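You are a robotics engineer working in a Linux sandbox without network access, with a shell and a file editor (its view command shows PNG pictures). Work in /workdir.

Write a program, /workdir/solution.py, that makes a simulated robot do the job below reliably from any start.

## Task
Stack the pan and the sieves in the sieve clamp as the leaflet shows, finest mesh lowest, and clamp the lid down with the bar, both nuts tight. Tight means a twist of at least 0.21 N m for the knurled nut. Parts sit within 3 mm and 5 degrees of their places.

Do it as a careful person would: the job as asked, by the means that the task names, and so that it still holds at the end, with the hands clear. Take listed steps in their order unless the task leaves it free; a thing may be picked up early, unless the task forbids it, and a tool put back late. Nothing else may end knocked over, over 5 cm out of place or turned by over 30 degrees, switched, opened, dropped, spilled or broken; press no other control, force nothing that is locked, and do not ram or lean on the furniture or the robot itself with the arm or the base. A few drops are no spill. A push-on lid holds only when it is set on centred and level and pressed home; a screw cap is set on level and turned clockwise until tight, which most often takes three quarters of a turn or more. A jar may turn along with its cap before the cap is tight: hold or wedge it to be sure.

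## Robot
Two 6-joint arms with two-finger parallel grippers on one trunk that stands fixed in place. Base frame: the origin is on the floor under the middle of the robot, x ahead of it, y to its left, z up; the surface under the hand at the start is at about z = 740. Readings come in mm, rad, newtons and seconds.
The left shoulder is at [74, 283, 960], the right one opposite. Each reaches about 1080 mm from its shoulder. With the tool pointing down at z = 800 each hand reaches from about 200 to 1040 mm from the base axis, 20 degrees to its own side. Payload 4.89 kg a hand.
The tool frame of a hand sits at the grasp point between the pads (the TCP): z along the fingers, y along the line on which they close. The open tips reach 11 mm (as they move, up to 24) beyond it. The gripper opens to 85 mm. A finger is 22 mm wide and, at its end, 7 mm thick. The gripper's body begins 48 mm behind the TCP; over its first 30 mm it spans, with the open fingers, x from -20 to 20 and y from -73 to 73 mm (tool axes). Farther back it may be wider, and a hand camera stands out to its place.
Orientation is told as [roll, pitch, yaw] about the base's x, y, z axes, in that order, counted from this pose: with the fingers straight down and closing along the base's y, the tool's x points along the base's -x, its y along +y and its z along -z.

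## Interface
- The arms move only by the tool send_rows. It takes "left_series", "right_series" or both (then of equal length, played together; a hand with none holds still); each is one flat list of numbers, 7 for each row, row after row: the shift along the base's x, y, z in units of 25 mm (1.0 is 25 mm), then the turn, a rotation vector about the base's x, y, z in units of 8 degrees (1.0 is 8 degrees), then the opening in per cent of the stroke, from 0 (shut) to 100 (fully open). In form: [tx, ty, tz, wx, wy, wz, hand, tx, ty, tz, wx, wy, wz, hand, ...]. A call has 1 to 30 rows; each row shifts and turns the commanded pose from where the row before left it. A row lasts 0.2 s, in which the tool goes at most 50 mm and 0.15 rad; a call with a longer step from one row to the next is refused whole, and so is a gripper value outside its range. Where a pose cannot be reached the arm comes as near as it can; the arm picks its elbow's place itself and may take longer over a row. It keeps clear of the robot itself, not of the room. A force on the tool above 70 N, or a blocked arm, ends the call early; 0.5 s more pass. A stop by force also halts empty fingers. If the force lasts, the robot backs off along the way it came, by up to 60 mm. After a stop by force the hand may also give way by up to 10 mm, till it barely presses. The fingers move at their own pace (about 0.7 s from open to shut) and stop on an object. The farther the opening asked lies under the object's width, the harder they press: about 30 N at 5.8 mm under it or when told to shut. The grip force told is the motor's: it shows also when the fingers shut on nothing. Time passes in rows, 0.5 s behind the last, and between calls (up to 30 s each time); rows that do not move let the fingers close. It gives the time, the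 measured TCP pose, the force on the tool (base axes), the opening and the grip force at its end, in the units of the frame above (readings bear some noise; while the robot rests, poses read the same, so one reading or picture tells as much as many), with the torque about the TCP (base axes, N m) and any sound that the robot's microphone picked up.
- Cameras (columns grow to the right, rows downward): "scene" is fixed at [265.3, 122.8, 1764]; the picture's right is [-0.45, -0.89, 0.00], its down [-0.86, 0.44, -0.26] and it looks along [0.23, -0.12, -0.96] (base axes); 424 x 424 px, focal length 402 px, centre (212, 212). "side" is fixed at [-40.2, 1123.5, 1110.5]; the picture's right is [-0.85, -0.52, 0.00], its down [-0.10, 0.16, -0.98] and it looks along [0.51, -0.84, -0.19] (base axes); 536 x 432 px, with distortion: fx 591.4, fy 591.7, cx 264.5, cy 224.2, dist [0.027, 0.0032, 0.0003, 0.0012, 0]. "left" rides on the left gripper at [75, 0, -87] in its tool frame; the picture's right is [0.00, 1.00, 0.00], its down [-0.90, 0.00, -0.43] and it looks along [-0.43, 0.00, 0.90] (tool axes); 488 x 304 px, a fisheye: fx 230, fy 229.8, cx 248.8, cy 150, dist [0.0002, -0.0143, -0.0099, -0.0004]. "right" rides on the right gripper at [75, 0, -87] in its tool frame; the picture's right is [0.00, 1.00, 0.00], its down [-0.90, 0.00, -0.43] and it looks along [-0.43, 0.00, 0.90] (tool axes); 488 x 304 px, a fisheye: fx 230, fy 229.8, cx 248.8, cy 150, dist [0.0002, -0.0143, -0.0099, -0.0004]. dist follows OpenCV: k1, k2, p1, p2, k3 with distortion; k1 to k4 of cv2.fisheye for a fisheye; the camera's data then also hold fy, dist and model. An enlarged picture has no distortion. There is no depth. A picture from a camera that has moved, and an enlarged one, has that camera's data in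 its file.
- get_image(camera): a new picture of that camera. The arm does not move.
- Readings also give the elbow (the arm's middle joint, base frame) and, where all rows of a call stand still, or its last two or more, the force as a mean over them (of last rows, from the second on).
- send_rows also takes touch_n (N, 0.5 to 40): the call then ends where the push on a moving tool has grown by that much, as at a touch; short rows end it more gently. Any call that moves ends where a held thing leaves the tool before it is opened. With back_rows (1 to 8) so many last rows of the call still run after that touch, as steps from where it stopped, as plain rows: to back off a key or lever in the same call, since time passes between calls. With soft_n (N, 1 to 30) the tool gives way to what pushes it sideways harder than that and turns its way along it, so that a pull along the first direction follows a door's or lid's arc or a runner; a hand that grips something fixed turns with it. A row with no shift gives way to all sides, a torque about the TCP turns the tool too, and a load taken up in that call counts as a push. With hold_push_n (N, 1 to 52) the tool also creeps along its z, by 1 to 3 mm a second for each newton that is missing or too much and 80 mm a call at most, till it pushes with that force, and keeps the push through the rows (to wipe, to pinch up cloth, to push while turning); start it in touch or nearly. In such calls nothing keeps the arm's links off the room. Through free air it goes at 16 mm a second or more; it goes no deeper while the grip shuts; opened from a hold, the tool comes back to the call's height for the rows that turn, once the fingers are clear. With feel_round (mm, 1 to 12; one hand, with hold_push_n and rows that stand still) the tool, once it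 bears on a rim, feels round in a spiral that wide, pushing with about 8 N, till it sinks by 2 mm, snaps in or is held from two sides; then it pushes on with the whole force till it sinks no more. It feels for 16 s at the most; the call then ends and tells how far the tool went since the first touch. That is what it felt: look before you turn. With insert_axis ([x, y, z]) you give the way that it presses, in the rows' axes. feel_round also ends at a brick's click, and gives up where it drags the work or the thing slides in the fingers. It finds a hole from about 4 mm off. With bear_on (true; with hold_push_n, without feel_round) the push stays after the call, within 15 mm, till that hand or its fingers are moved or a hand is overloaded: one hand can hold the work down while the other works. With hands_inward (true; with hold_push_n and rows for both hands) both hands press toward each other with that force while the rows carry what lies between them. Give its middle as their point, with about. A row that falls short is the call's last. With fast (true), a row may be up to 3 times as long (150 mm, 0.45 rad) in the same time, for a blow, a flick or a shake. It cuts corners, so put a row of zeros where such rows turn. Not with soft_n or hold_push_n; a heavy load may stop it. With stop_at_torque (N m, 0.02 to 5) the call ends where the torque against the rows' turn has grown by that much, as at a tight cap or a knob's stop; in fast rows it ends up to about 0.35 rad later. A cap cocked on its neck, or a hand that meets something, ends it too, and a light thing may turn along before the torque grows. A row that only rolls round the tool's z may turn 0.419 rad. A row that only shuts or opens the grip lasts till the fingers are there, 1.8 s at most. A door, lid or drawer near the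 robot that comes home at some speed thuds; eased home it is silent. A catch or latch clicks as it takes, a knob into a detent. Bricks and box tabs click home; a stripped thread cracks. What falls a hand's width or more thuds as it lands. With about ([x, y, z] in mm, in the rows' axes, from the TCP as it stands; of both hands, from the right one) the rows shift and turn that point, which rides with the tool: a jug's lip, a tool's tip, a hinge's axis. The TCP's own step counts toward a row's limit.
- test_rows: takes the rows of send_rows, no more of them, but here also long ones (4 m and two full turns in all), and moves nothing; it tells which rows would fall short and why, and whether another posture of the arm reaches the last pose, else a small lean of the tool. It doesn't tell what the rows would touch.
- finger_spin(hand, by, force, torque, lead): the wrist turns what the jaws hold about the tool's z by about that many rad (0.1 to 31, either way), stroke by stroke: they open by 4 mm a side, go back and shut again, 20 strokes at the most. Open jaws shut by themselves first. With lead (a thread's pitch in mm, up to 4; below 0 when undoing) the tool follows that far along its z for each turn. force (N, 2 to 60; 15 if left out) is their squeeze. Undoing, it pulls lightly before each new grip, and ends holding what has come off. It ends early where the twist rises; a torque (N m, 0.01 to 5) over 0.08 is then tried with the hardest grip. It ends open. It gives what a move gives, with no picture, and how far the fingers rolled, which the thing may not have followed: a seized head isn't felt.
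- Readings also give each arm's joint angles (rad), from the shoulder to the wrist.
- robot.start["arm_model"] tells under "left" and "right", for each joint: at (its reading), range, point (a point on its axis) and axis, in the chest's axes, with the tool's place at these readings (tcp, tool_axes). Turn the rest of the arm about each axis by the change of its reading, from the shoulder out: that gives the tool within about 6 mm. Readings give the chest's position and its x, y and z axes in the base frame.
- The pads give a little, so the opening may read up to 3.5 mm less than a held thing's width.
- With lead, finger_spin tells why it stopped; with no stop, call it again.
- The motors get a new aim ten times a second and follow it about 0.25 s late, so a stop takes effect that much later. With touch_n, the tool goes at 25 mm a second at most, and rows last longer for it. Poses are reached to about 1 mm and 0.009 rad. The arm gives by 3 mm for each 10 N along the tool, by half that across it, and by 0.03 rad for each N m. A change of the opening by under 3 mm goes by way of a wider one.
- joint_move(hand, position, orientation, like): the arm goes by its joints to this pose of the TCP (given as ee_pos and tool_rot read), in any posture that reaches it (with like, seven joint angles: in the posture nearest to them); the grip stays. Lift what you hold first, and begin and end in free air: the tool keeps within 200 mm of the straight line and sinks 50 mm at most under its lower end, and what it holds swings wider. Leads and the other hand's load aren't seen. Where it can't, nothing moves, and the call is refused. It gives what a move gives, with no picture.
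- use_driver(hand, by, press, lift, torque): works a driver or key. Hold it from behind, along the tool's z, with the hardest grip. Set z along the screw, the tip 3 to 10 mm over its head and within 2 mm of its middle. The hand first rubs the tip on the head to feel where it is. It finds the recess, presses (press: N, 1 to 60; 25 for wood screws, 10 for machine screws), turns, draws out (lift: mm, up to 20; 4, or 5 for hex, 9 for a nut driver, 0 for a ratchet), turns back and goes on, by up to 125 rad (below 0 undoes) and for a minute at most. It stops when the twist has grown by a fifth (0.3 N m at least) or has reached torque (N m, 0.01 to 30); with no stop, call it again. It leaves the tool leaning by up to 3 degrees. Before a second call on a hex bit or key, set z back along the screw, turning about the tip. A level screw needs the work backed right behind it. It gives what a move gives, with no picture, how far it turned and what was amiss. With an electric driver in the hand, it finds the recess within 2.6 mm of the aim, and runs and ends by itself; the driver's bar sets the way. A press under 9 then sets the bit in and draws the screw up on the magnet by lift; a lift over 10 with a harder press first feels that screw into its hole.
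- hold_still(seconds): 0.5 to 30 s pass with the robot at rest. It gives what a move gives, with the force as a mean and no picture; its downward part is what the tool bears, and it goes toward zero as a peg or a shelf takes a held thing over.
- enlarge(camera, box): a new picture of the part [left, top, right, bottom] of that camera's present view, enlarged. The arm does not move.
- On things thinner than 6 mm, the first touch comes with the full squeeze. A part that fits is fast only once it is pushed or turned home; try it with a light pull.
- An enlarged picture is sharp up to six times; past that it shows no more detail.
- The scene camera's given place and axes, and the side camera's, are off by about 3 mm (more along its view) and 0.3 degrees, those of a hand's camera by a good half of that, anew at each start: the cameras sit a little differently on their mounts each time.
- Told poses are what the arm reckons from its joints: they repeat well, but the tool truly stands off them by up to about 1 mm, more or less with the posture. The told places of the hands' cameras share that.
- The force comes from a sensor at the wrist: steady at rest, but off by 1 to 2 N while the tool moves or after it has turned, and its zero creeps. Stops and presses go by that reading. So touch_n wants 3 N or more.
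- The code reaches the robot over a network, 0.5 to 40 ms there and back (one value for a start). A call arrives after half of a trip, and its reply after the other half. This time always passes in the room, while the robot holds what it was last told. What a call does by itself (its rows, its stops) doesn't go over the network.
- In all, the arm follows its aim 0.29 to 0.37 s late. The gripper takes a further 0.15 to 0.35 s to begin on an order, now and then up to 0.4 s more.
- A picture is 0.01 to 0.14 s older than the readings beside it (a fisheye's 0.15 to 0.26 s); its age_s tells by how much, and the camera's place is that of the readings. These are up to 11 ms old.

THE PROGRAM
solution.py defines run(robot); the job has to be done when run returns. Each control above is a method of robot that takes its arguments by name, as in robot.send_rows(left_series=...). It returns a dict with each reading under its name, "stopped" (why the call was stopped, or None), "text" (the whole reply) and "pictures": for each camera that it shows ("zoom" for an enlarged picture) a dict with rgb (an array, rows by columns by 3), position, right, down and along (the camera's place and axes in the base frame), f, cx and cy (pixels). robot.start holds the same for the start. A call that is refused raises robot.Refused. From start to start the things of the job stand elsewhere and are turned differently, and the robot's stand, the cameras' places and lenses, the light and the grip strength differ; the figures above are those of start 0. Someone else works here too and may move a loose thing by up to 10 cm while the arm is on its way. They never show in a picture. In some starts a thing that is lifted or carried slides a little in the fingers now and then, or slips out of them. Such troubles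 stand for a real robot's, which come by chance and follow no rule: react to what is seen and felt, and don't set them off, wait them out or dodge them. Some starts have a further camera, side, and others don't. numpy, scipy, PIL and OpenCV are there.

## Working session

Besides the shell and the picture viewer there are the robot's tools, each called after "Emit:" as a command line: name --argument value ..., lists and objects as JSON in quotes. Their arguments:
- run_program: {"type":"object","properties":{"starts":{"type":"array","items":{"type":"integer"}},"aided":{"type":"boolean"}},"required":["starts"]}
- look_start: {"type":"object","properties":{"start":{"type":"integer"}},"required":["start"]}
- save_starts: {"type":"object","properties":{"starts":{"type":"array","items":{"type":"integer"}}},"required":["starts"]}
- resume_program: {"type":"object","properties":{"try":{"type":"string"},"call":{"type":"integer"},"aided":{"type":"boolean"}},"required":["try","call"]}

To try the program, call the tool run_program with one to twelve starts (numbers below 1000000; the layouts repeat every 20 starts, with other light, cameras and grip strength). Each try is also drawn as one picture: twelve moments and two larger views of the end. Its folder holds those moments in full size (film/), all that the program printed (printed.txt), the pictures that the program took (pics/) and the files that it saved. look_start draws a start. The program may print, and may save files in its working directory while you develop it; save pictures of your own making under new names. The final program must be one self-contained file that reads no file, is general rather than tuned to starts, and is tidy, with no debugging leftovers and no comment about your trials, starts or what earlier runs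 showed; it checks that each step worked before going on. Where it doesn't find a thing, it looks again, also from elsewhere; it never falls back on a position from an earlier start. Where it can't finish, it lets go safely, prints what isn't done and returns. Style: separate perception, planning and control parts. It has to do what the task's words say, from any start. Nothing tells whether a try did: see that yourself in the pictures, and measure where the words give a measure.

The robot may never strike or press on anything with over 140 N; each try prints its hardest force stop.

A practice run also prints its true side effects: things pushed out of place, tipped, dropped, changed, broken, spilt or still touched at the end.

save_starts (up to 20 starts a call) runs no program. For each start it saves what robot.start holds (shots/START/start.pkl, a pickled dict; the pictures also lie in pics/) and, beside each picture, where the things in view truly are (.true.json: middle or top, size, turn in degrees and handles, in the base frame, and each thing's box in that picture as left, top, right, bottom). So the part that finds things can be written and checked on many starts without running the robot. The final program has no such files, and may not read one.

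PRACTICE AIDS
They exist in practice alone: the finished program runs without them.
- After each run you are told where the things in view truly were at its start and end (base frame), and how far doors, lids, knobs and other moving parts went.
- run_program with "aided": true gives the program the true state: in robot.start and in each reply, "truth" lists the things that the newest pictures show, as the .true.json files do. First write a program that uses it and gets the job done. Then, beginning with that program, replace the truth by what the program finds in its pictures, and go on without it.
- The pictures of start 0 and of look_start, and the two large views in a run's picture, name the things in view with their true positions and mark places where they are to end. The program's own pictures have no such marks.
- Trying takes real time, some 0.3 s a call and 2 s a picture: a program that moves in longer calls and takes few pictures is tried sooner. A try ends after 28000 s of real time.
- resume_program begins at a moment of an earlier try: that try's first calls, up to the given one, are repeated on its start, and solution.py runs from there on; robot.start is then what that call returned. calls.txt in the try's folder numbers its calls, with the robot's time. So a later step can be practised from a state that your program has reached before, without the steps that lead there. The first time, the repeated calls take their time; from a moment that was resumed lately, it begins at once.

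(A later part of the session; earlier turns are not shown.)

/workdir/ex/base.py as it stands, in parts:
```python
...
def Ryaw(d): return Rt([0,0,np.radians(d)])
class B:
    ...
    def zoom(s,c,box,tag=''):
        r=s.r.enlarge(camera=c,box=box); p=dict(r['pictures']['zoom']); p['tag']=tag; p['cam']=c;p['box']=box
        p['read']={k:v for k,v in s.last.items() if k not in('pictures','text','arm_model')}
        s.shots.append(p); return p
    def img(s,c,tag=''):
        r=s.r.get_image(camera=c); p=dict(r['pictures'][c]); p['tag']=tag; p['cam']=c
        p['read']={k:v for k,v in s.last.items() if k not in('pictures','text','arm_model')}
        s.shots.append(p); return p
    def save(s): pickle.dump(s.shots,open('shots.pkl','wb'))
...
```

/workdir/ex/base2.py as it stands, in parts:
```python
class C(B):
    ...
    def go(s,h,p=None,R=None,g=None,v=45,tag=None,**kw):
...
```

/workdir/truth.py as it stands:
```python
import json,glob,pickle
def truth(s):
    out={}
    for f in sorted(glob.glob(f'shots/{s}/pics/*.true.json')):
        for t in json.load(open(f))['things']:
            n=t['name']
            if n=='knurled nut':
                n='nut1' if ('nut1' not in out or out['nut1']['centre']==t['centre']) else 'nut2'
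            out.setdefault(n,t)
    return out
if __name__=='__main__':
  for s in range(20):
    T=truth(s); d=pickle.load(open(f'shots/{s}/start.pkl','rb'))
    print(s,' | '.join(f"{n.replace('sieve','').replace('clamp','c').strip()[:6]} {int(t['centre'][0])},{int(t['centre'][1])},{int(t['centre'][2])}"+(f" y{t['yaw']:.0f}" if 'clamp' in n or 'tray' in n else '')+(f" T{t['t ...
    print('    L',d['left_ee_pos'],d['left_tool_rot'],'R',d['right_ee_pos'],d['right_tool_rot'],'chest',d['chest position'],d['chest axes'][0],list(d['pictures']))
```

View /workdir/v/a.png

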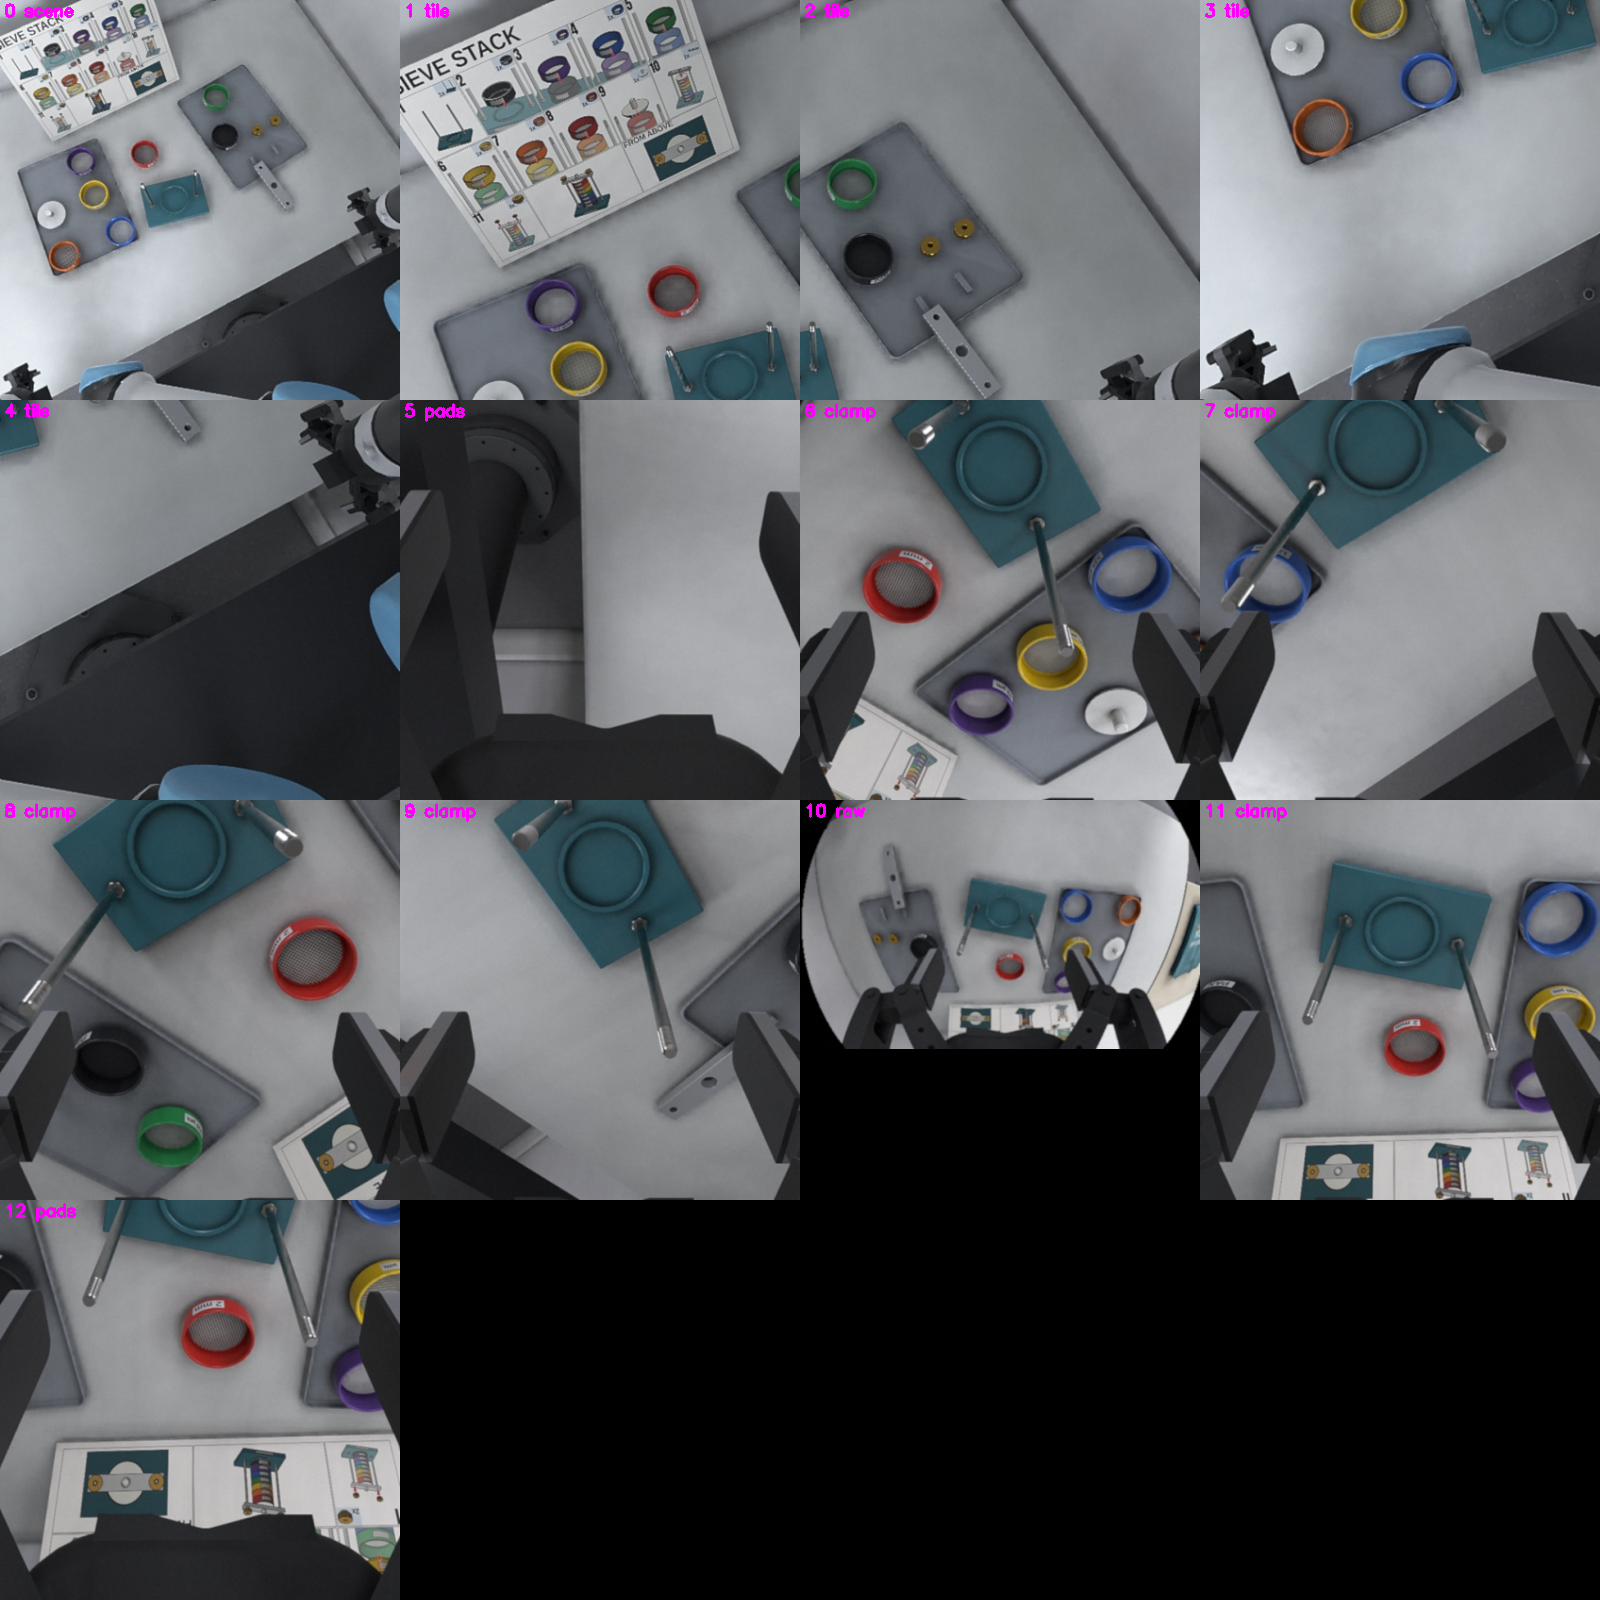

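```bash
cd /workdir && tail -25 solution.py && python3 - <<'E'
import pickle,json
d=pickle.load(open('shots/6/start.pkl','rb'))
print(json.dumps(d['arm_model']['right']) if not hasattr(d['arm_model']['right'],'shape') else d['arm_model'])
print([k for k in d])
from truth import truth
for n,t in truth(6).items(): print(n,t)
E
```

```text
    def push(s,h,f,n=5,tag='push',**kw):
        s.last=s.r.send_rows(**{h+'_series':[0,0,0,0,0,0,s.g[h]]*n},hold_push_n=f,**kw); s.rep(h,tag)
    def sync(s,h): s.go(h); s.cmd[h]=s.pose(h)
    def pick(s,h,X,yaw,zg,g=100):
        s.go(h,[X[0],X[1],1000],Ryaw(yaw),g=g); s.go(h,[X[0],X[1],zg+30]); s.go(h,[X[0],X[1],zg],v=5,touch_n=8)
        s.go(h,g=0,tag='grip'); s.go(h,[X[0],X[1],1000],tag='lifted')
def run(robot):
    b=C(robot)
    try:
        T={}
        b.go('right',[300,-286,b.cmd['right'][0][2]]); b.go('right',[250,-286,900],Ryaw(90))
        b.go('left',[300,500,b.cmd['left'][0][2]]); b.go('left',[250,500,900],Ryaw(-90))
        b.go('left');b.go('right',tag='parked')
        p=b.img('scene','scene')
        for box in ([0,0,224,224],[200,0,424,224],[0,200,224,424],[200,200,424,424]): b.zoom('scene',box,'tile')
        for t in robot.get_image(camera='scene')['truth']: T.setdefault(t['name'],t)
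        cl=np.array(T['sieve clamp']['centre'][:2]); pickle.dump(T,open('truth.pkl','wb'))
        h='left' if cl[1]>0 else 'right'
        b.zoom(h,[168,140,328,300],'pads');
        for yaw,z,dx in ((45,1010,0),(135,990,-30),(-45,990,30),(-135,1010,0),(0,1060,-80)):
            b.go(h,[*(b.cmd[h][0][:2]),1010]); b.go(h,[cl[0]+dx,cl[1],z],Ryaw(yaw) if abs(yaw)<130 or yaw==135 else Ryaw(-90)); b.go(h,R=Ryaw(yaw)); b.go(h)
            q=b.img(h,'raw') if yaw==0 else dict(position=None)
            b.zoom(h,[148,70,348,270],'clamp')
        b.zoom(h,[168,140,328,300],'pads')
    finally: b.save()
{"at": [0.4592, 0.36163, 0.0, 1.51879, 1.88112, 1.57115, 0.45867], "range": [[-2.96706, 2.96706], [-1.65806, 1.95477], [0.0, 0.0], [0.03491, 2.86234], [-1.15192, 4.76475], [-2.96706, 2.96706], [-3.05433, 3.05433]], "point": [[60.0, -420.0, 0.0], [-1.2, -296.3, 0.0], [-1.2, -296.3, 0.0], [191.7, -347.1, 397.5], [526.4, -181.6, 278.0], [470.1, -67.8, 278.0], [559.8, -23.5, 178.1]], "axis": [[0.0, 0.0, 1.0], [-0.4432, 0.8964, 0.0], [0.0, 0.0, 0.0], [-0.4432, 0.8964, 0.0], [0.4432, -0.8964, 0.0], [-0.8964, -0.4432, -0.0005], [0.0007, -0.0001, -1.0]], "slides": [false, false, false, false, false, false, false], "tcp": [559.9, -23.5, 36.0], "tool_axes": [[-1.0, -0.0005, -0.0007], [-0.0005, 1.0, -0.0001], [0.0007, -0.0001, -1.0]]}
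['stopped', 'text', 'time_s', 'left_ee_pos', 'left_tool_rot', 'left_wrist_force', 'left_torque', 'left_width', 'left_grasp_force', 'left_joint angles', 'left_elbow', 'right_ee_pos', 'right_tool_rot', 'right_wrist_force', 'right_torque', 'right_width', 'right_grasp_force', 'right_joint angles', 'right_elbow', 'chest position', 'chest axes', 'pictures', 'arm_model']
sieve clamp {'name': 'sieve clamp', 'centre': [690.0, 62.0, 843.0], 'size': [170.0, 116.0, 206.0], 'yaw': -90.0, 'tilt': 0, 'foot_top_z': [740.0, 946.0], 'box': [27, 157, 134, 256]}
sieve pan {'name': 'sieve pan', 'centre': [695.0, -174.0, 758.0], 'size': [76.0, 76.0, 28.0], 'yaw': -90.0, 'tilt': 0, 'foot_top_z': [744.0, 772.0], 'box': [30, 165, 51, 193]}
purple sieve {'name': 'purple sieve', 'centre': [823.0, 65.0, 754.0], 'size': [76.0, 76.0, 28.0], 'yaw': -92.0, 'tilt': 0, 'foot_top_z': [740.0, 768.0], 'box': [95, 209, 124, 237]}
blue sieve {'name': 'blue sieve', 'centre': [587.0, 376.0, 758.0], 'size': [76.0, 76.0, 28.0], 'yaw': -90.0, 'tilt': 0, 'foot_top_z': [744.0, 772.0], 'box': [191, 122, 234, 165]}
green sieve {'name': 'green sieve', 'centre': [696.0, -274.0, 758.0], 'size': [76.0, 76.0, 28.0], 'yaw': 94.0, 'tilt': 0, 'foot_top_z': [744.0, 772.0], 'box': [18, 164, 34, 190]}
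yellow sieve {'name': 'yellow sieve', 'centre': [696.0, 265.0, 758.0], 'size': [76.0, 76.0, 28.0], 'yaw': -90.0, 'tilt': 0, 'foot_top_z': [744.0, 772.0], 'box': [147, 173, 184, 206]}
orange sieve {'name': 'orange sieve', 'centre': [803.0, 378.0, 758.0], 'size': [76.0, 76.0, 28.0], 'yaw': -90.0, 'tilt': 0, 'foot_top_z': [744.0, 772.0], 'box': [203, 213, 237, 243]}
red sieve {'name': 'red sieve', 'centre': [378.0, 194.0, 754.0], 'size': [76.0, 76.0, 28.0], 'yaw': 102.0, 'tilt': 0, 'foot_top_z': [740.0, 768.0], 'box': [89, 12, 138, 64]}
sieve lid {'name': 'sieve lid', 'centre': [695.0, 377.0, 761.0], 'size': [76.0, 76.0, 34.0], 'yaw': -90.0, 'tilt': 0, 'foot_top_z': [744.0, 778.0], 'box': [198, 173, 236, 204]}
clamp bar {'name': 'clamp bar', 'centre': [540.0, 39.0, 746.0], 'size': [152.0, 30.0, 12.0], 'yaw': -134.0, 'tilt': 0, 'foot_top_z': [740.0, 752.0], 'box': [49, 91, 100, 149]}
nut1 {'name': 'knurled nut', 'centre': [811.0, -363.0, 750.0], 'size': [30.0, 30.0, 17.0], 'yaw': -157.0, 'tilt': 17, 'foot_top_z': [737.0, 764.0], 'box': [25, 196, 31, 206]}
nut2 {'name': 'knurled nut', 'centre': [871.0, -284.0, 751.0], 'size': [30.0, 30.0, 17.0], 'yaw': 61.0, 'tilt': 16, 'foot_top_z': [737.0, 764.0], 'box': [41, 213, 48, 222]}
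sieve clamp tray {'name': 'sieve clamp tray', 'centre': [695.0, -230.0, 746.0], 'size': [245.0, 330.0, 13.0], 'yaw': -90.0, 'tilt': 0, 'foot_top_z': [740.0, 753.0], 'box': [6, 119, 74, 223]}
sieve tray {'name': 'sieve tray', 'centre': [696.0, 321.0, 745.0], 'size': [245.0, 330.0, 11.0], 'yaw': -90.0, 'tilt': 0, 'foot_top_z': [740.0, 751.0], 'box': [126, 110, 249, 242]}
sieve stack leaflet {'name': 'sieve stack leaflet', 'centre': [975.0, 45.0, 873.0], 'size': [420.0, 193.0, 265.0], 'yaw': -90.0, 'tilt': 0, 'foot_top_z': [740.0, 1005.0], 'box': [45, 217, 202, 353]}
```

```bash
cd /workdir && cat ex/base.py ex/base2.py > solution.py && cat >> solution.py <<'E'
def run(robot):
    b=C(robot)
    try:
        b.go('left');b.go('right')
        for h in ('left','right'): b.zoom(h,[138,84,358,304],'pads'); b.img(h,'raw')
        b.go('right',[300,-286,b.cmd['right'][0][2]]); b.go('right',[250,-286,900],Ryaw(90))
        b.go('left',[300,500,b.cmd['left'][0][2]]); b.go('left',[250,500,900],Ryaw(-90))
        b.go('left');b.go('right')
        p=b.img('scene','scene'); n=p['rgb'].shape; print(n,p['f'])
        W,H=n[1],n[0]; w=W//3+8; hh=H//3+8
        for y in (0,(H-hh)//2,H-hh):
            for x in (0,(W-w)//2,W-w): b.zoom('scene',[x,y,x+w,y+hh],'tile')
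        pickle.dump(robot.get_image(camera='scene').get('truth'),open('truth.pkl','wb'))
    finally: b.save()
E
```

```text
(no output)
```

Emit:
run_program --starts '[100,101,102,103,104,105,106,107,108,109]' --aided true

```text
start 100: the program ran to its end; ended at 15 s after 23 calls; force stops 0; side effects: none; picture: runs/012_start100/film.png
truly, at the start (base frame, mm): sieve clamp middle [544.0, 64.0, 843.0], turned 77.0 degrees; sieve pan middle [646.0, -146.0, 758.0], turned 95.0 degrees; purple sieve middle [763.0, 249.0, 758.0], turned -92.0 degrees; blue sieve middle [530.0, 230.0, 758.0], turned -149.0 degrees; green sieve middle [769.0, -183.0, 758.0], turned -9.0 degrees; yellow sieve middle [655.0, 253.0, 758.0], turned -92.0 degrees; orange sieve middle [535.0, 387.0, 758.0], turned -6.0 degrees; red sieve middle [703.0, 80.0, 754.0], turned 107.0 degrees; sieve lid middle [660.0, 381.0, 761.0], turned 111.0 degrees; clamp bar middle [455.0, -200.0, 753.0], turned -171.0 degrees; knurled nut middle [622.0, -241.0, 752.0], turned -103.0 degrees; knurled nut middle [624.0, -302.0, 752.0], turned -47.0 degrees; sieve clamp tray middle [663.0, -210.0, 746.0], turned -84.0 degrees; sieve tray middle [657.0, 309.0, 745.0], turned -92.0 degrees
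truly, at the end (base frame, mm): sieve clamp middle [544.0, 64.0, 843.0], turned 77.0 degrees; sieve pan middle [646.0, -146.0, 758.0], turned 95.0 degrees; purple sieve middle [763.0, 249.0, 758.0], turned -92.0 degrees; blue sieve middle [530.0, 230.0, 758.0], turned -149.0 degrees; green sieve middle [769.0, -183.0, 758.0], turned -9.0 degrees; yellow sieve middle [655.0, 253.0, 758.0], turned -92.0 degrees; orange sieve middle [535.0, 387.0, 758.0], turned -6.0 degrees; red sieve middle [703.0, 80.0, 754.0], turned 107.0 degrees; sieve lid middle [660.0, 381.0, 761.0], turned 111.0 degrees; clamp bar middle [455.0, -200.0, 753.0], turned -171.0 degrees; knurled nut middle [622.0, -241.0, 752.0], turned -103.0 degrees; knurled nut middle [624.0, -302.0, 752.0], turned -47.0 degrees; sieve clamp tray middle [663.0, -210.0, 746.0], turned -84.0 degrees
(424, 424, 3) 386.6

start 101: the program ran to its end; ended at 17 s after 23 calls; force stops 0; side effects: none; picture: runs/012_start101/film.png
truly, at the start (base frame, mm): sieve clamp middle [536.0, -152.0, 843.0], turned -30.0 degrees; sieve pan middle [741.0, -110.0, 754.0], turned -18.0 degrees; purple sieve middle [862.0, -60.0, 754.0], turned 168.0 degrees; blue sieve middle [545.0, 264.0, 756.0], turned 66.0 degrees; green sieve middle [749.0, -328.0, 758.0], turned -117.0 degrees; yellow sieve middle [669.0, 135.0, 758.0], turned 179.0 degrees; orange sieve middle [819.0, 147.0, 758.0], turned 32.0 degrees; red sieve middle [517.0, 104.0, 754.0], turned -159.0 degrees; sieve lid middle [624.0, -4.0, 757.0], turned -177.0 degrees; clamp bar middle [838.0, -521.0, 753.0], turned 10.0 degrees; knurled nut middle [841.0, -365.0, 752.0], turned 177.0 degrees; knurled nut middle [921.0, -453.0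, 751.0], turned 58.0 degrees; sieve clamp tray middle [745.0, -380.0, 746.0], turned -90.0 degrees; sieve tray middle [745.0, 170.0, 745.0], turned -90.0 degrees
truly, at the end (base frame, mm): sieve clamp middle [536.0, -152.0, 843.0], turned -30.0 degrees; sieve pan middle [741.0, -110.0, 754.0], turned -18.0 degrees; purple sieve middle [862.0, -60.0, 754.0], turned 168.0 degrees; blue sieve middle [545.0, 264.0, 756.0], turned 66.0 degrees; green sieve middle [749.0, -328.0, 758.0], turned -117.0 degrees; yellow sieve middle [669.0, 135.0, 758.0], turned 179.0 degrees; orange sieve middle [819.0, 147.0, 758.0], turned 32.0 degrees; red sieve middle [517.0, 104.0, 754.0], turned -159.0 degrees; sieve lid middle [624.0, -4.0, 757.0], turned -177.0 degrees; clamp bar middle [838.0, -521.0, 753.0], turned 10.0 degrees; knurled nut middle [841.0, -365.0, 752.0], turned 177.0 degrees; knurled nut middle [921.0, -453.0, 751.0], turned 58.0 degrees
(424, 424, 3) 406.5

start 102: the program ran to its end; ended at 15 s after 23 calls; force stops 0; side effects: none; picture: runs/012_start102/film.png
truly, at the start (base frame, mm): sieve clamp middle [775.0, -102.0, 843.0], turned 109.0 degrees; sieve pan middle [518.0, -319.0, 754.0], turned 71.0 degrees; purple sieve middle [760.0, 229.0, 758.0], turned -176.0 degrees; blue sieve middle [637.0, 226.0, 758.0], turned -90.0 degrees; green sieve middle [853.0, -324.0, 758.0], turned -90.0 degrees; yellow sieve middle [555.0, -70.0, 754.0], turned -54.0 degrees; orange sieve middle [1030.0, 231.0, 754.0], turned -84.0 degrees; red sieve middle [741.0, 124.0, 758.0], turned 4.0 degrees; sieve lid middle [447.0, 65.0, 757.0], turned 76.0 degrees; clamp bar middle [732.0, -237.0, 746.0], turned 2.0 degrees; knurled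 nut middle [679.0, -336.0, 752.0], turned 40.0 degrees; knurled nut middle [870.0, -407.0, 752.0], turned 74.0 degrees; sieve tray middle [745.0, 170.0, 745.0], turned -90.0 degrees; sieve clamp tray middle [745.0, -380.0, 746.0], turned -90.0 degrees
truly, at the end (base frame, mm): sieve clamp middle [775.0, -102.0, 843.0], turned 109.0 degrees; sieve pan middle [518.0, -319.0, 754.0], turned 71.0 degrees; purple sieve middle [760.0, 229.0, 758.0], turned -176.0 degrees; blue sieve middle [637.0, 226.0, 758.0], turned -90.0 degrees; green sieve middle [853.0, -324.0, 758.0], turned -90.0 degrees; yellow sieve middle [555.0, -70.0, 754.0], turned -54.0 degrees; orange sieve middle [1030.0, 231.0, 754.0], turned -84.0 degrees; red sieve middle [741.0, 124.0, 758.0], turned 4.0 degrees; sieve lid middle [447.0, 65.0, 757.0], turned 76.0 degrees; clamp bar middle [732.0, -237.0, 746.0], turned 2.0 degrees; knurled nut middle [679.0, -336.0, 752.0], turned 40.0 degrees; knurled nut middle [870.0, -407.0, 752.0], turned 74.0 degrees
(424, 424, 3) 337.9

start 103: the program ran to its end; ended at 15 s after 23 calls; force stops 0; side effects: none; picture: runs/012_start103/film.png
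truly, at the start (base frame, mm): sieve clamp middle [704.0, 49.0, 843.0], turned -164.0 degrees; sieve pan middle [697.0, -255.0, 758.0], turned 73.0 degrees; purple sieve middle [438.0, 180.0, 754.0], turned -126.0 degrees; blue sieve middle [587.0, 326.0, 758.0], turned -90.0 degrees; green sieve middle [447.0, -217.0, 754.0], turned -69.0 degrees; yellow sieve middle [655.0, 217.0, 758.0], turned 144.0 degrees; orange sieve middle [803.0, 326.0, 758.0], turned -90.0 degrees; red sieve middle [514.0, 24.0, 754.0], turned 21.0 degrees; sieve lid middle [695.0, 326.0, 761.0], turned -90.0 degrees; clamp bar middle [561.0, -380.0, 755.0], turned -1.0 degrees; knurled nut middle [544.0, -146.0, 750.0], turned -147.0 degrees; knurled nut middle [653.0, -120.0, 748.0], turned 27.0 degrees; sieve clamp tray middle [695.0, -280.0, 746.0], turned -90.0 degrees; sieve tray middle [695.0, 270.0, 745.0], turned -90.0 degrees
truly, at the end (base frame, mm): sieve clamp middle [704.0, 49.0, 843.0], turned -164.0 degrees; sieve pan middle [697.0, -255.0, 758.0], turned 73.0 degrees; purple sieve middle [438.0, 180.0, 754.0], turned -126.0 degrees; blue sieve middle [587.0, 326.0, 758.0], turned -90.0 degrees; green sieve middle [447.0, -217.0, 754.0], turned -69.0 degrees; yellow sieve middle [655.0, 217.0, 758.0], turned 144.0 degrees; orange sieve middle [803.0, 326.0, 758.0], turned -90.0 degrees; red sieve middle [514.0, 24.0, 754.0], turned 21.0 degrees; sieve lid middle [695.0, 326.0, 761.0], turned -90.0 degrees; clamp bar middle [561.0, -380.0, 755.0], turned -1.0 degrees; knurled nut middle [544.0, -146.0, 750.0], turned -147.0 degrees; knurled nut middle [653.0, -120.0, 748.0], turned 27.0 degrees
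(424, 424, 3) 317.7

start 104: the program ran to its end; ended at 15 s after 23 calls; force stops 0; side effects: none; picture: runs/012_start104/film.png
truly, at the start (base frame, mm): sieve clamp middle [598.0, 104.0, 843.0], turned 170.0 degrees; sieve pan middle [604.0, -198.0, 758.0], turned -152.0 degrees; purple sieve middle [760.0, 86.0, 754.0], turned -1.0 degrees; blue sieve middle [530.0, 300.0, 758.0], turned 15.0 degrees; green sieve middle [738.0, -149.0, 758.0], turned -85.0 degrees; yellow sieve middle [645.0, 264.0, 758.0], turned -90.0 degrees; orange sieve middle [753.0, 376.0, 758.0], turned -90.0 degrees; red sieve middle [408.0, 66.0, 754.0], turned -83.0 degrees; sieve lid middle [645.0, 376.0, 761.0], turned -90.0 degrees; clamp bar middle [817.0, -275.0, 755.0], turned -42.0 degrees; knurled nut middle [561.0, -286.0, 752.0], turned -74.0 degrees; knurled nut middle [635.0, -30.0, 748.0], turned 142.0 degrees; sieve clamp tray middle [635.0, -214.0, 746.0], turned -85.0 degrees; sieve tray middle [645.0, 320.0, 745.0], turned -90.0 degrees; sieve stack leaflet middle [925.0, 45.0, 873.0], turned -90.0 degrees
truly, at the end (base frame, mm): sieve clamp middle [598.0, 104.0, 843.0], turned 170.0 degrees; sieve pan middle [604.0, -198.0, 758.0], turned -152.0 degrees; purple sieve middle [760.0, 86.0, 754.0], turned -1.0 degrees; blue sieve middle [530.0, 300.0, 758.0], turned 15.0 degrees; green sieve middle [738.0, -149.0, 758.0], turned -85.0 degrees; yellow sieve middle [645.0, 264.0, 758.0], turned -90.0 degrees; orange sieve middle [753.0, 376.0, 758.0], turned -90.0 degrees; red sieve middle [408.0, 66.0, 754.0], turned -83.0 degrees; sieve lid middle [645.0, 376.0, 761.0], turned -90.0 degrees; clamp bar middle [817.0, -275.0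, 755.0], turned -42.0 degrees; knurled nut middle [561.0, -286.0, 752.0], turned -74.0 degrees; knurled nut middle [635.0, -30.0, 748.0], turned 142.0 degrees; sieve clamp tray middle [635.0, -214.0, 746.0], turned -85.0 degrees
(424, 424, 3) 414.1

start 105: the program ran to its end; ended at 15 s after 23 calls; force stops 0; side effects: none; picture: runs/012_start105/film.png
truly, at the start (base frame, mm): sieve clamp middle [781.0, -70.0, 843.0], turned -9.0 degrees; sieve pan middle [614.0, -67.0, 754.0], turned -62.0 degrees; purple sieve middle [816.0, 97.0, 754.0], turned 156.0 degrees; blue sieve middle [686.0, 356.0, 758.0], turned 171.0 degrees; green sieve middle [841.0, -295.0, 758.0], turned -134.0 degrees; yellow sieve middle [656.0, 222.0, 758.0], turned 16.0 degrees; orange sieve middle [873.0, 375.0, 758.0], turned -52.0 degrees; red sieve middle [529.0, 63.0, 754.0], turned 47.0 degrees; sieve lid middle [492.0, 194.0, 757.0], turned 10.0 degrees; clamp bar middle [912.0, -404.0, 756.0], turned -160.0 degrees; knurled nut middle [678.0, -352.0, 752.0], turned 123.0 degrees; knurled nut middle [683.0, -408.0, 752.0], turned -8.0 degrees; sieve clamp tray middle [731.0, -324.0, 746.0], turned -83.0 degrees; sieve tray middle [746.0, 306.0, 745.0], turned -90.0 degrees
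truly, at the end (base frame, mm): sieve clamp middle [781.0, -70.0, 843.0], turned -9.0 degrees; sieve pan middle [614.0, -67.0, 754.0], turned -62.0 degrees; purple sieve middle [816.0, 97.0, 754.0], turned 156.0 degrees; blue sieve middle [686.0, 356.0, 758.0], turned 171.0 degrees; green sieve middle [841.0, -295.0, 758.0], turned -134.0 degrees; yellow sieve middle [656.0, 222.0, 758.0], turned 16.0 degrees; orange sieve middle [873.0, 375.0, 758.0], turned -52.0 degrees; red sieve middle [529.0, 63.0, 754.0], turned 47.0 degrees; sieve lid middle [492.0, 194.0, 757.0], turned 10.0 degrees; clamp bar middle [912.0, -404.0, 756.0], turned -160.0 degrees; knurled nut middle [678.0, -352.0, 752.0], turned 123.0 degrees; knurled nut middle [683.0, -408.0, 752.0], turned -8.0 degrees
(424, 424, 3) 431.5

start 106: the program ran to its end; ended at 15 s after 23 calls; force stops 0; side effects: none; picture: runs/012_start106/film.png
truly, at the start (base frame, mm): sieve clamp middle [690.0, 62.0, 843.0], turned -90.0 degrees; sieve pan middle [695.0, -174.0, 758.0], turned -90.0 degrees; purple sieve middle [823.0, 65.0, 754.0], turned -92.0 degrees; blue sieve middle [587.0, 376.0, 758.0], turned -90.0 degrees; green sieve middle [696.0, -274.0, 758.0], turned 94.0 degrees; yellow sieve middle [696.0, 265.0, 758.0], turned -90.0 degrees; orange sieve middle [803.0, 378.0, 758.0], turned -90.0 degrees; red sieve middle [378.0, 194.0, 754.0], turned 102.0 degrees; sieve lid middle [695.0, 377.0, 761.0], turned -90.0 degrees; clamp bar middle [540.0, 39.0, 746.0], turned -134.0 degrees; knurled nut middle [811.0, -363.0, 750.0], turned -157.0 degrees; knurled nut middle [871.0, -284.0, 751.0], turned 61.0 degrees; sieve clamp tray middle [695.0, -230.0, 746.0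], turned -90.0 degrees; sieve tray middle [696.0, 321.0, 745.0], turned -90.0 degrees; sieve stack leaflet middle [975.0, 45.0, 873.0], turned -90.0 degrees
truly, at the end (base frame, mm): sieve clamp middle [690.0, 62.0, 843.0], turned -90.0 degrees; sieve pan middle [695.0, -174.0, 758.0], turned -90.0 degrees; purple sieve middle [823.0, 65.0, 754.0], turned -92.0 degrees; blue sieve middle [587.0, 376.0, 758.0], turned -90.0 degrees; green sieve middle [696.0, -274.0, 758.0], turned 94.0 degrees; yellow sieve middle [696.0, 265.0, 758.0], turned -90.0 degrees; orange sieve middle [803.0, 378.0, 758.0], turned -90.0 degrees; red sieve middle [378.0, 194.0, 754.0], turned 102.0 degrees; sieve lid middle [695.0, 377.0, 761.0], turned -90.0 degrees; clamp bar middle [540.0, 39.0, 746.0], turned -134.0 degrees; knurled nut middle [811.0, -363.0, 750.0], turned -157.0 degrees; knurled nut middle [871.0, -284.0, 751.0], turned 61.0 degrees
(424, 424, 3) 460.5

start 107: the program ran to its end; ended at 15 s after 23 calls; force stops 0; side effects: none; picture: runs/012_start107/film.png
truly, at the start (base frame, mm): sieve clamp middle [662.0, -91.0, 843.0], turned -171.0 degrees; sieve pan middle [665.0, -269.0, 758.0], turned 149.0 degrees; purple sieve middle [806.0, 149.0, 758.0], turned 171.0 degrees; blue sieve middle [645.0, 275.0, 758.0], turned 116.0 degrees; green sieve middle [440.0, -111.0, 754.0], turned 73.0 degrees; yellow sieve middle [695.0, 164.0, 758.0], turned -90.0 degrees; orange sieve middle [775.0, 303.0, 758.0], turned -17.0 degrees; red sieve middle [587.0, 164.0, 758.0], turned -90.0 degrees; sieve lid middle [394.0, 239.0, 757.0], turned -167.0 degrees; clamp bar middle [867.0, -482.0, 746.0], turned 173.0 degrees; knurled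 nut middle [571.0, -411.0, 752.0], turned 171.0 degrees; knurled nut middle [908.0, -342.0, 748.0], turned 60.0 degrees; sieve clamp tray middle [695.0, -330.0, 746.0], turned -90.0 degrees; sieve tray middle [695.0, 220.0, 745.0], turned -90.0 degrees
truly, at the end (base frame, mm): sieve clamp middle [662.0, -91.0, 843.0], turned -171.0 degrees; sieve pan middle [665.0, -269.0, 758.0], turned 149.0 degrees; purple sieve middle [806.0, 149.0, 758.0], turned 171.0 degrees; blue sieve middle [645.0, 275.0, 758.0], turned 116.0 degrees; green sieve middle [440.0, -111.0, 754.0], turned 73.0 degrees; yellow sieve middle [695.0, 164.0, 758.0], turned -90.0 degrees; orange sieve middle [775.0, 303.0, 758.0], turned -17.0 degrees; red sieve middle [587.0, 164.0, 758.0], turned -90.0 degrees; sieve lid middle [394.0, 239.0, 757.0], turned -167.0 degrees; clamp bar middle [867.0, -482.0, 746.0], turned 173.0 degrees; knurled nut middle [571.0, -411.0, 752.0], turned 171.0 degrees; knurled nut middle [908.0, -342.0, 748.0], turned 60.0 degrees
(424, 424, 3) 370.2

start 108: the program ran to its end; ended at 15 s after 23 calls; force stops 0; side effects: none; picture: runs/012_start108/film.png
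truly, at the start (base frame, mm): sieve clamp middle [599.0, -47.0, 843.0], turned -141.0 degrees; sieve pan middle [721.0, -326.0, 758.0], turned -13.0 degrees; purple sieve middle [782.0, 69.0, 756.0], turned 60.0 degrees; blue sieve middle [561.0, 276.0, 758.0], turned -88.0 degrees; green sieve middle [771.0, -138.0, 754.0], turned -112.0 degrees; yellow sieve middle [793.0, 187.0, 758.0], turned -2.0 degrees; orange sieve middle [777.0, 283.0, 758.0], turned -88.0 degrees; red sieve middle [546.0, 164.0, 758.0], turned -112.0 degrees; sieve lid middle [664.0, 223.0, 761.0], turned -114.0 degrees; clamp bar middle [587.0, -354.0, 757.0], turned -74.0 degrees; knurled nut middle [679.0, -187.0, 748.0], turned -115.0 degrees; knurled nut middle [817.0, -418.0, 752.0], turned 143.0 degrees; sieve clamp tray middle [675.0, -335.0, 746.0], turned -91.0 degrees; sieve tray middle [671.0, 224.0, 745.0], turned -88.0 degrees; sieve stack leaflet middle [960.0, -69.0, 873.0], turned -88.0 degrees
truly, at the end (base frame, mm): sieve clamp middle [599.0, -47.0, 843.0], turned -141.0 degrees; sieve pan middle [721.0, -326.0, 758.0], turned -13.0 degrees; purple sieve middle [782.0, 69.0, 756.0], turned 60.0 degrees; blue sieve middle [561.0, 276.0, 758.0], turned -88.0 degrees; green sieve middle [771.0, -138.0, 754.0], turned -112.0 degrees; yellow sieve middle [793.0, 187.0, 758.0], turned -2.0 degrees; orange sieve middle [777.0, 283.0, 758.0], turned -88.0 degrees; red sieve middle [546.0, 164.0, 758.0], turned -112.0 degrees; sieve lid middle [664.0, 223.0, 761.0], turned -114.0 degrees; clamp bar middle [587.0, -354.0, 757.0], turned -74.0 degrees; knurled nut middle [679.0, -187.0, 748.0], turned -115.0 degrees; knurled nut middle [817.0, -418.0, 752.0], turned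 143.0 degrees
(424, 424, 3) 362.9

start 109: the program ran to its end; ended at 14 s after 23 calls; force stops 0; side effects: none; picture: runs/012_start109/film.png
truly, at the start (base frame, mm): sieve clamp middle [532.0, 52.0, 843.0], turned 56.0 degrees; sieve pan middle [765.0, -180.0, 758.0], turned 127.0 degrees; purple sieve middle [813.0, 242.0, 758.0], turned 154.0 degrees; blue sieve middle [630.0, 391.0, 758.0], turned 66.0 degrees; green sieve middle [762.0, -300.0, 758.0], turned -36.0 degrees; yellow sieve middle [695.0, 264.0, 758.0], turned -90.0 degrees; orange sieve middle [809.0, 393.0, 758.0], turned -131.0 degrees; red sieve middle [587.0, 264.0, 758.0], turned -90.0 degrees; sieve lid middle [452.0, 347.0, 757.0], turned -80.0 degrees; clamp bar middle [533.0, -292.0, 757.0], turned -24.0 degrees; knurled nut middle [734.0, -396.0, 748.0], turned 106.0 degrees; knurled nut middle [816.0, -44.0, 748.0], turned 46.0 degrees; sieve tray middle [695.0, 320.0, 745.0], turned -90.0 degrees; sieve clamp tray middle [695.0, -230.0, 746.0], turned -90.0 degrees
truly, at the end (base frame, mm): sieve clamp middle [532.0, 52.0, 843.0], turned 56.0 degrees; sieve pan middle [765.0, -180.0, 758.0], turned 127.0 degrees; purple sieve middle [813.0, 242.0, 758.0], turned 154.0 degrees; blue sieve middle [630.0, 391.0, 758.0], turned 66.0 degrees; green sieve middle [762.0, -300.0, 758.0], turned -36.0 degrees; yellow sieve middle [695.0, 264.0, 758.0], turned -90.0 degrees; orange sieve middle [809.0, 393.0, 758.0], turned -131.0 degrees; red sieve middle [587.0, 264.0, 758.0], turned -90.0 degrees; sieve lid middle [452.0, 347.0, 757.0], turned -80.0 degrees; clamp bar middle [533.0, -292.0, 757.0], turned -24.0 degrees; knurled nut middle [734.0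, -396.0, 748.0], turned 106.0 degrees; knurled nut middle [816.0, -44.0, 748.0], turned 46.0 degrees
(424, 424, 3) 533.7
```

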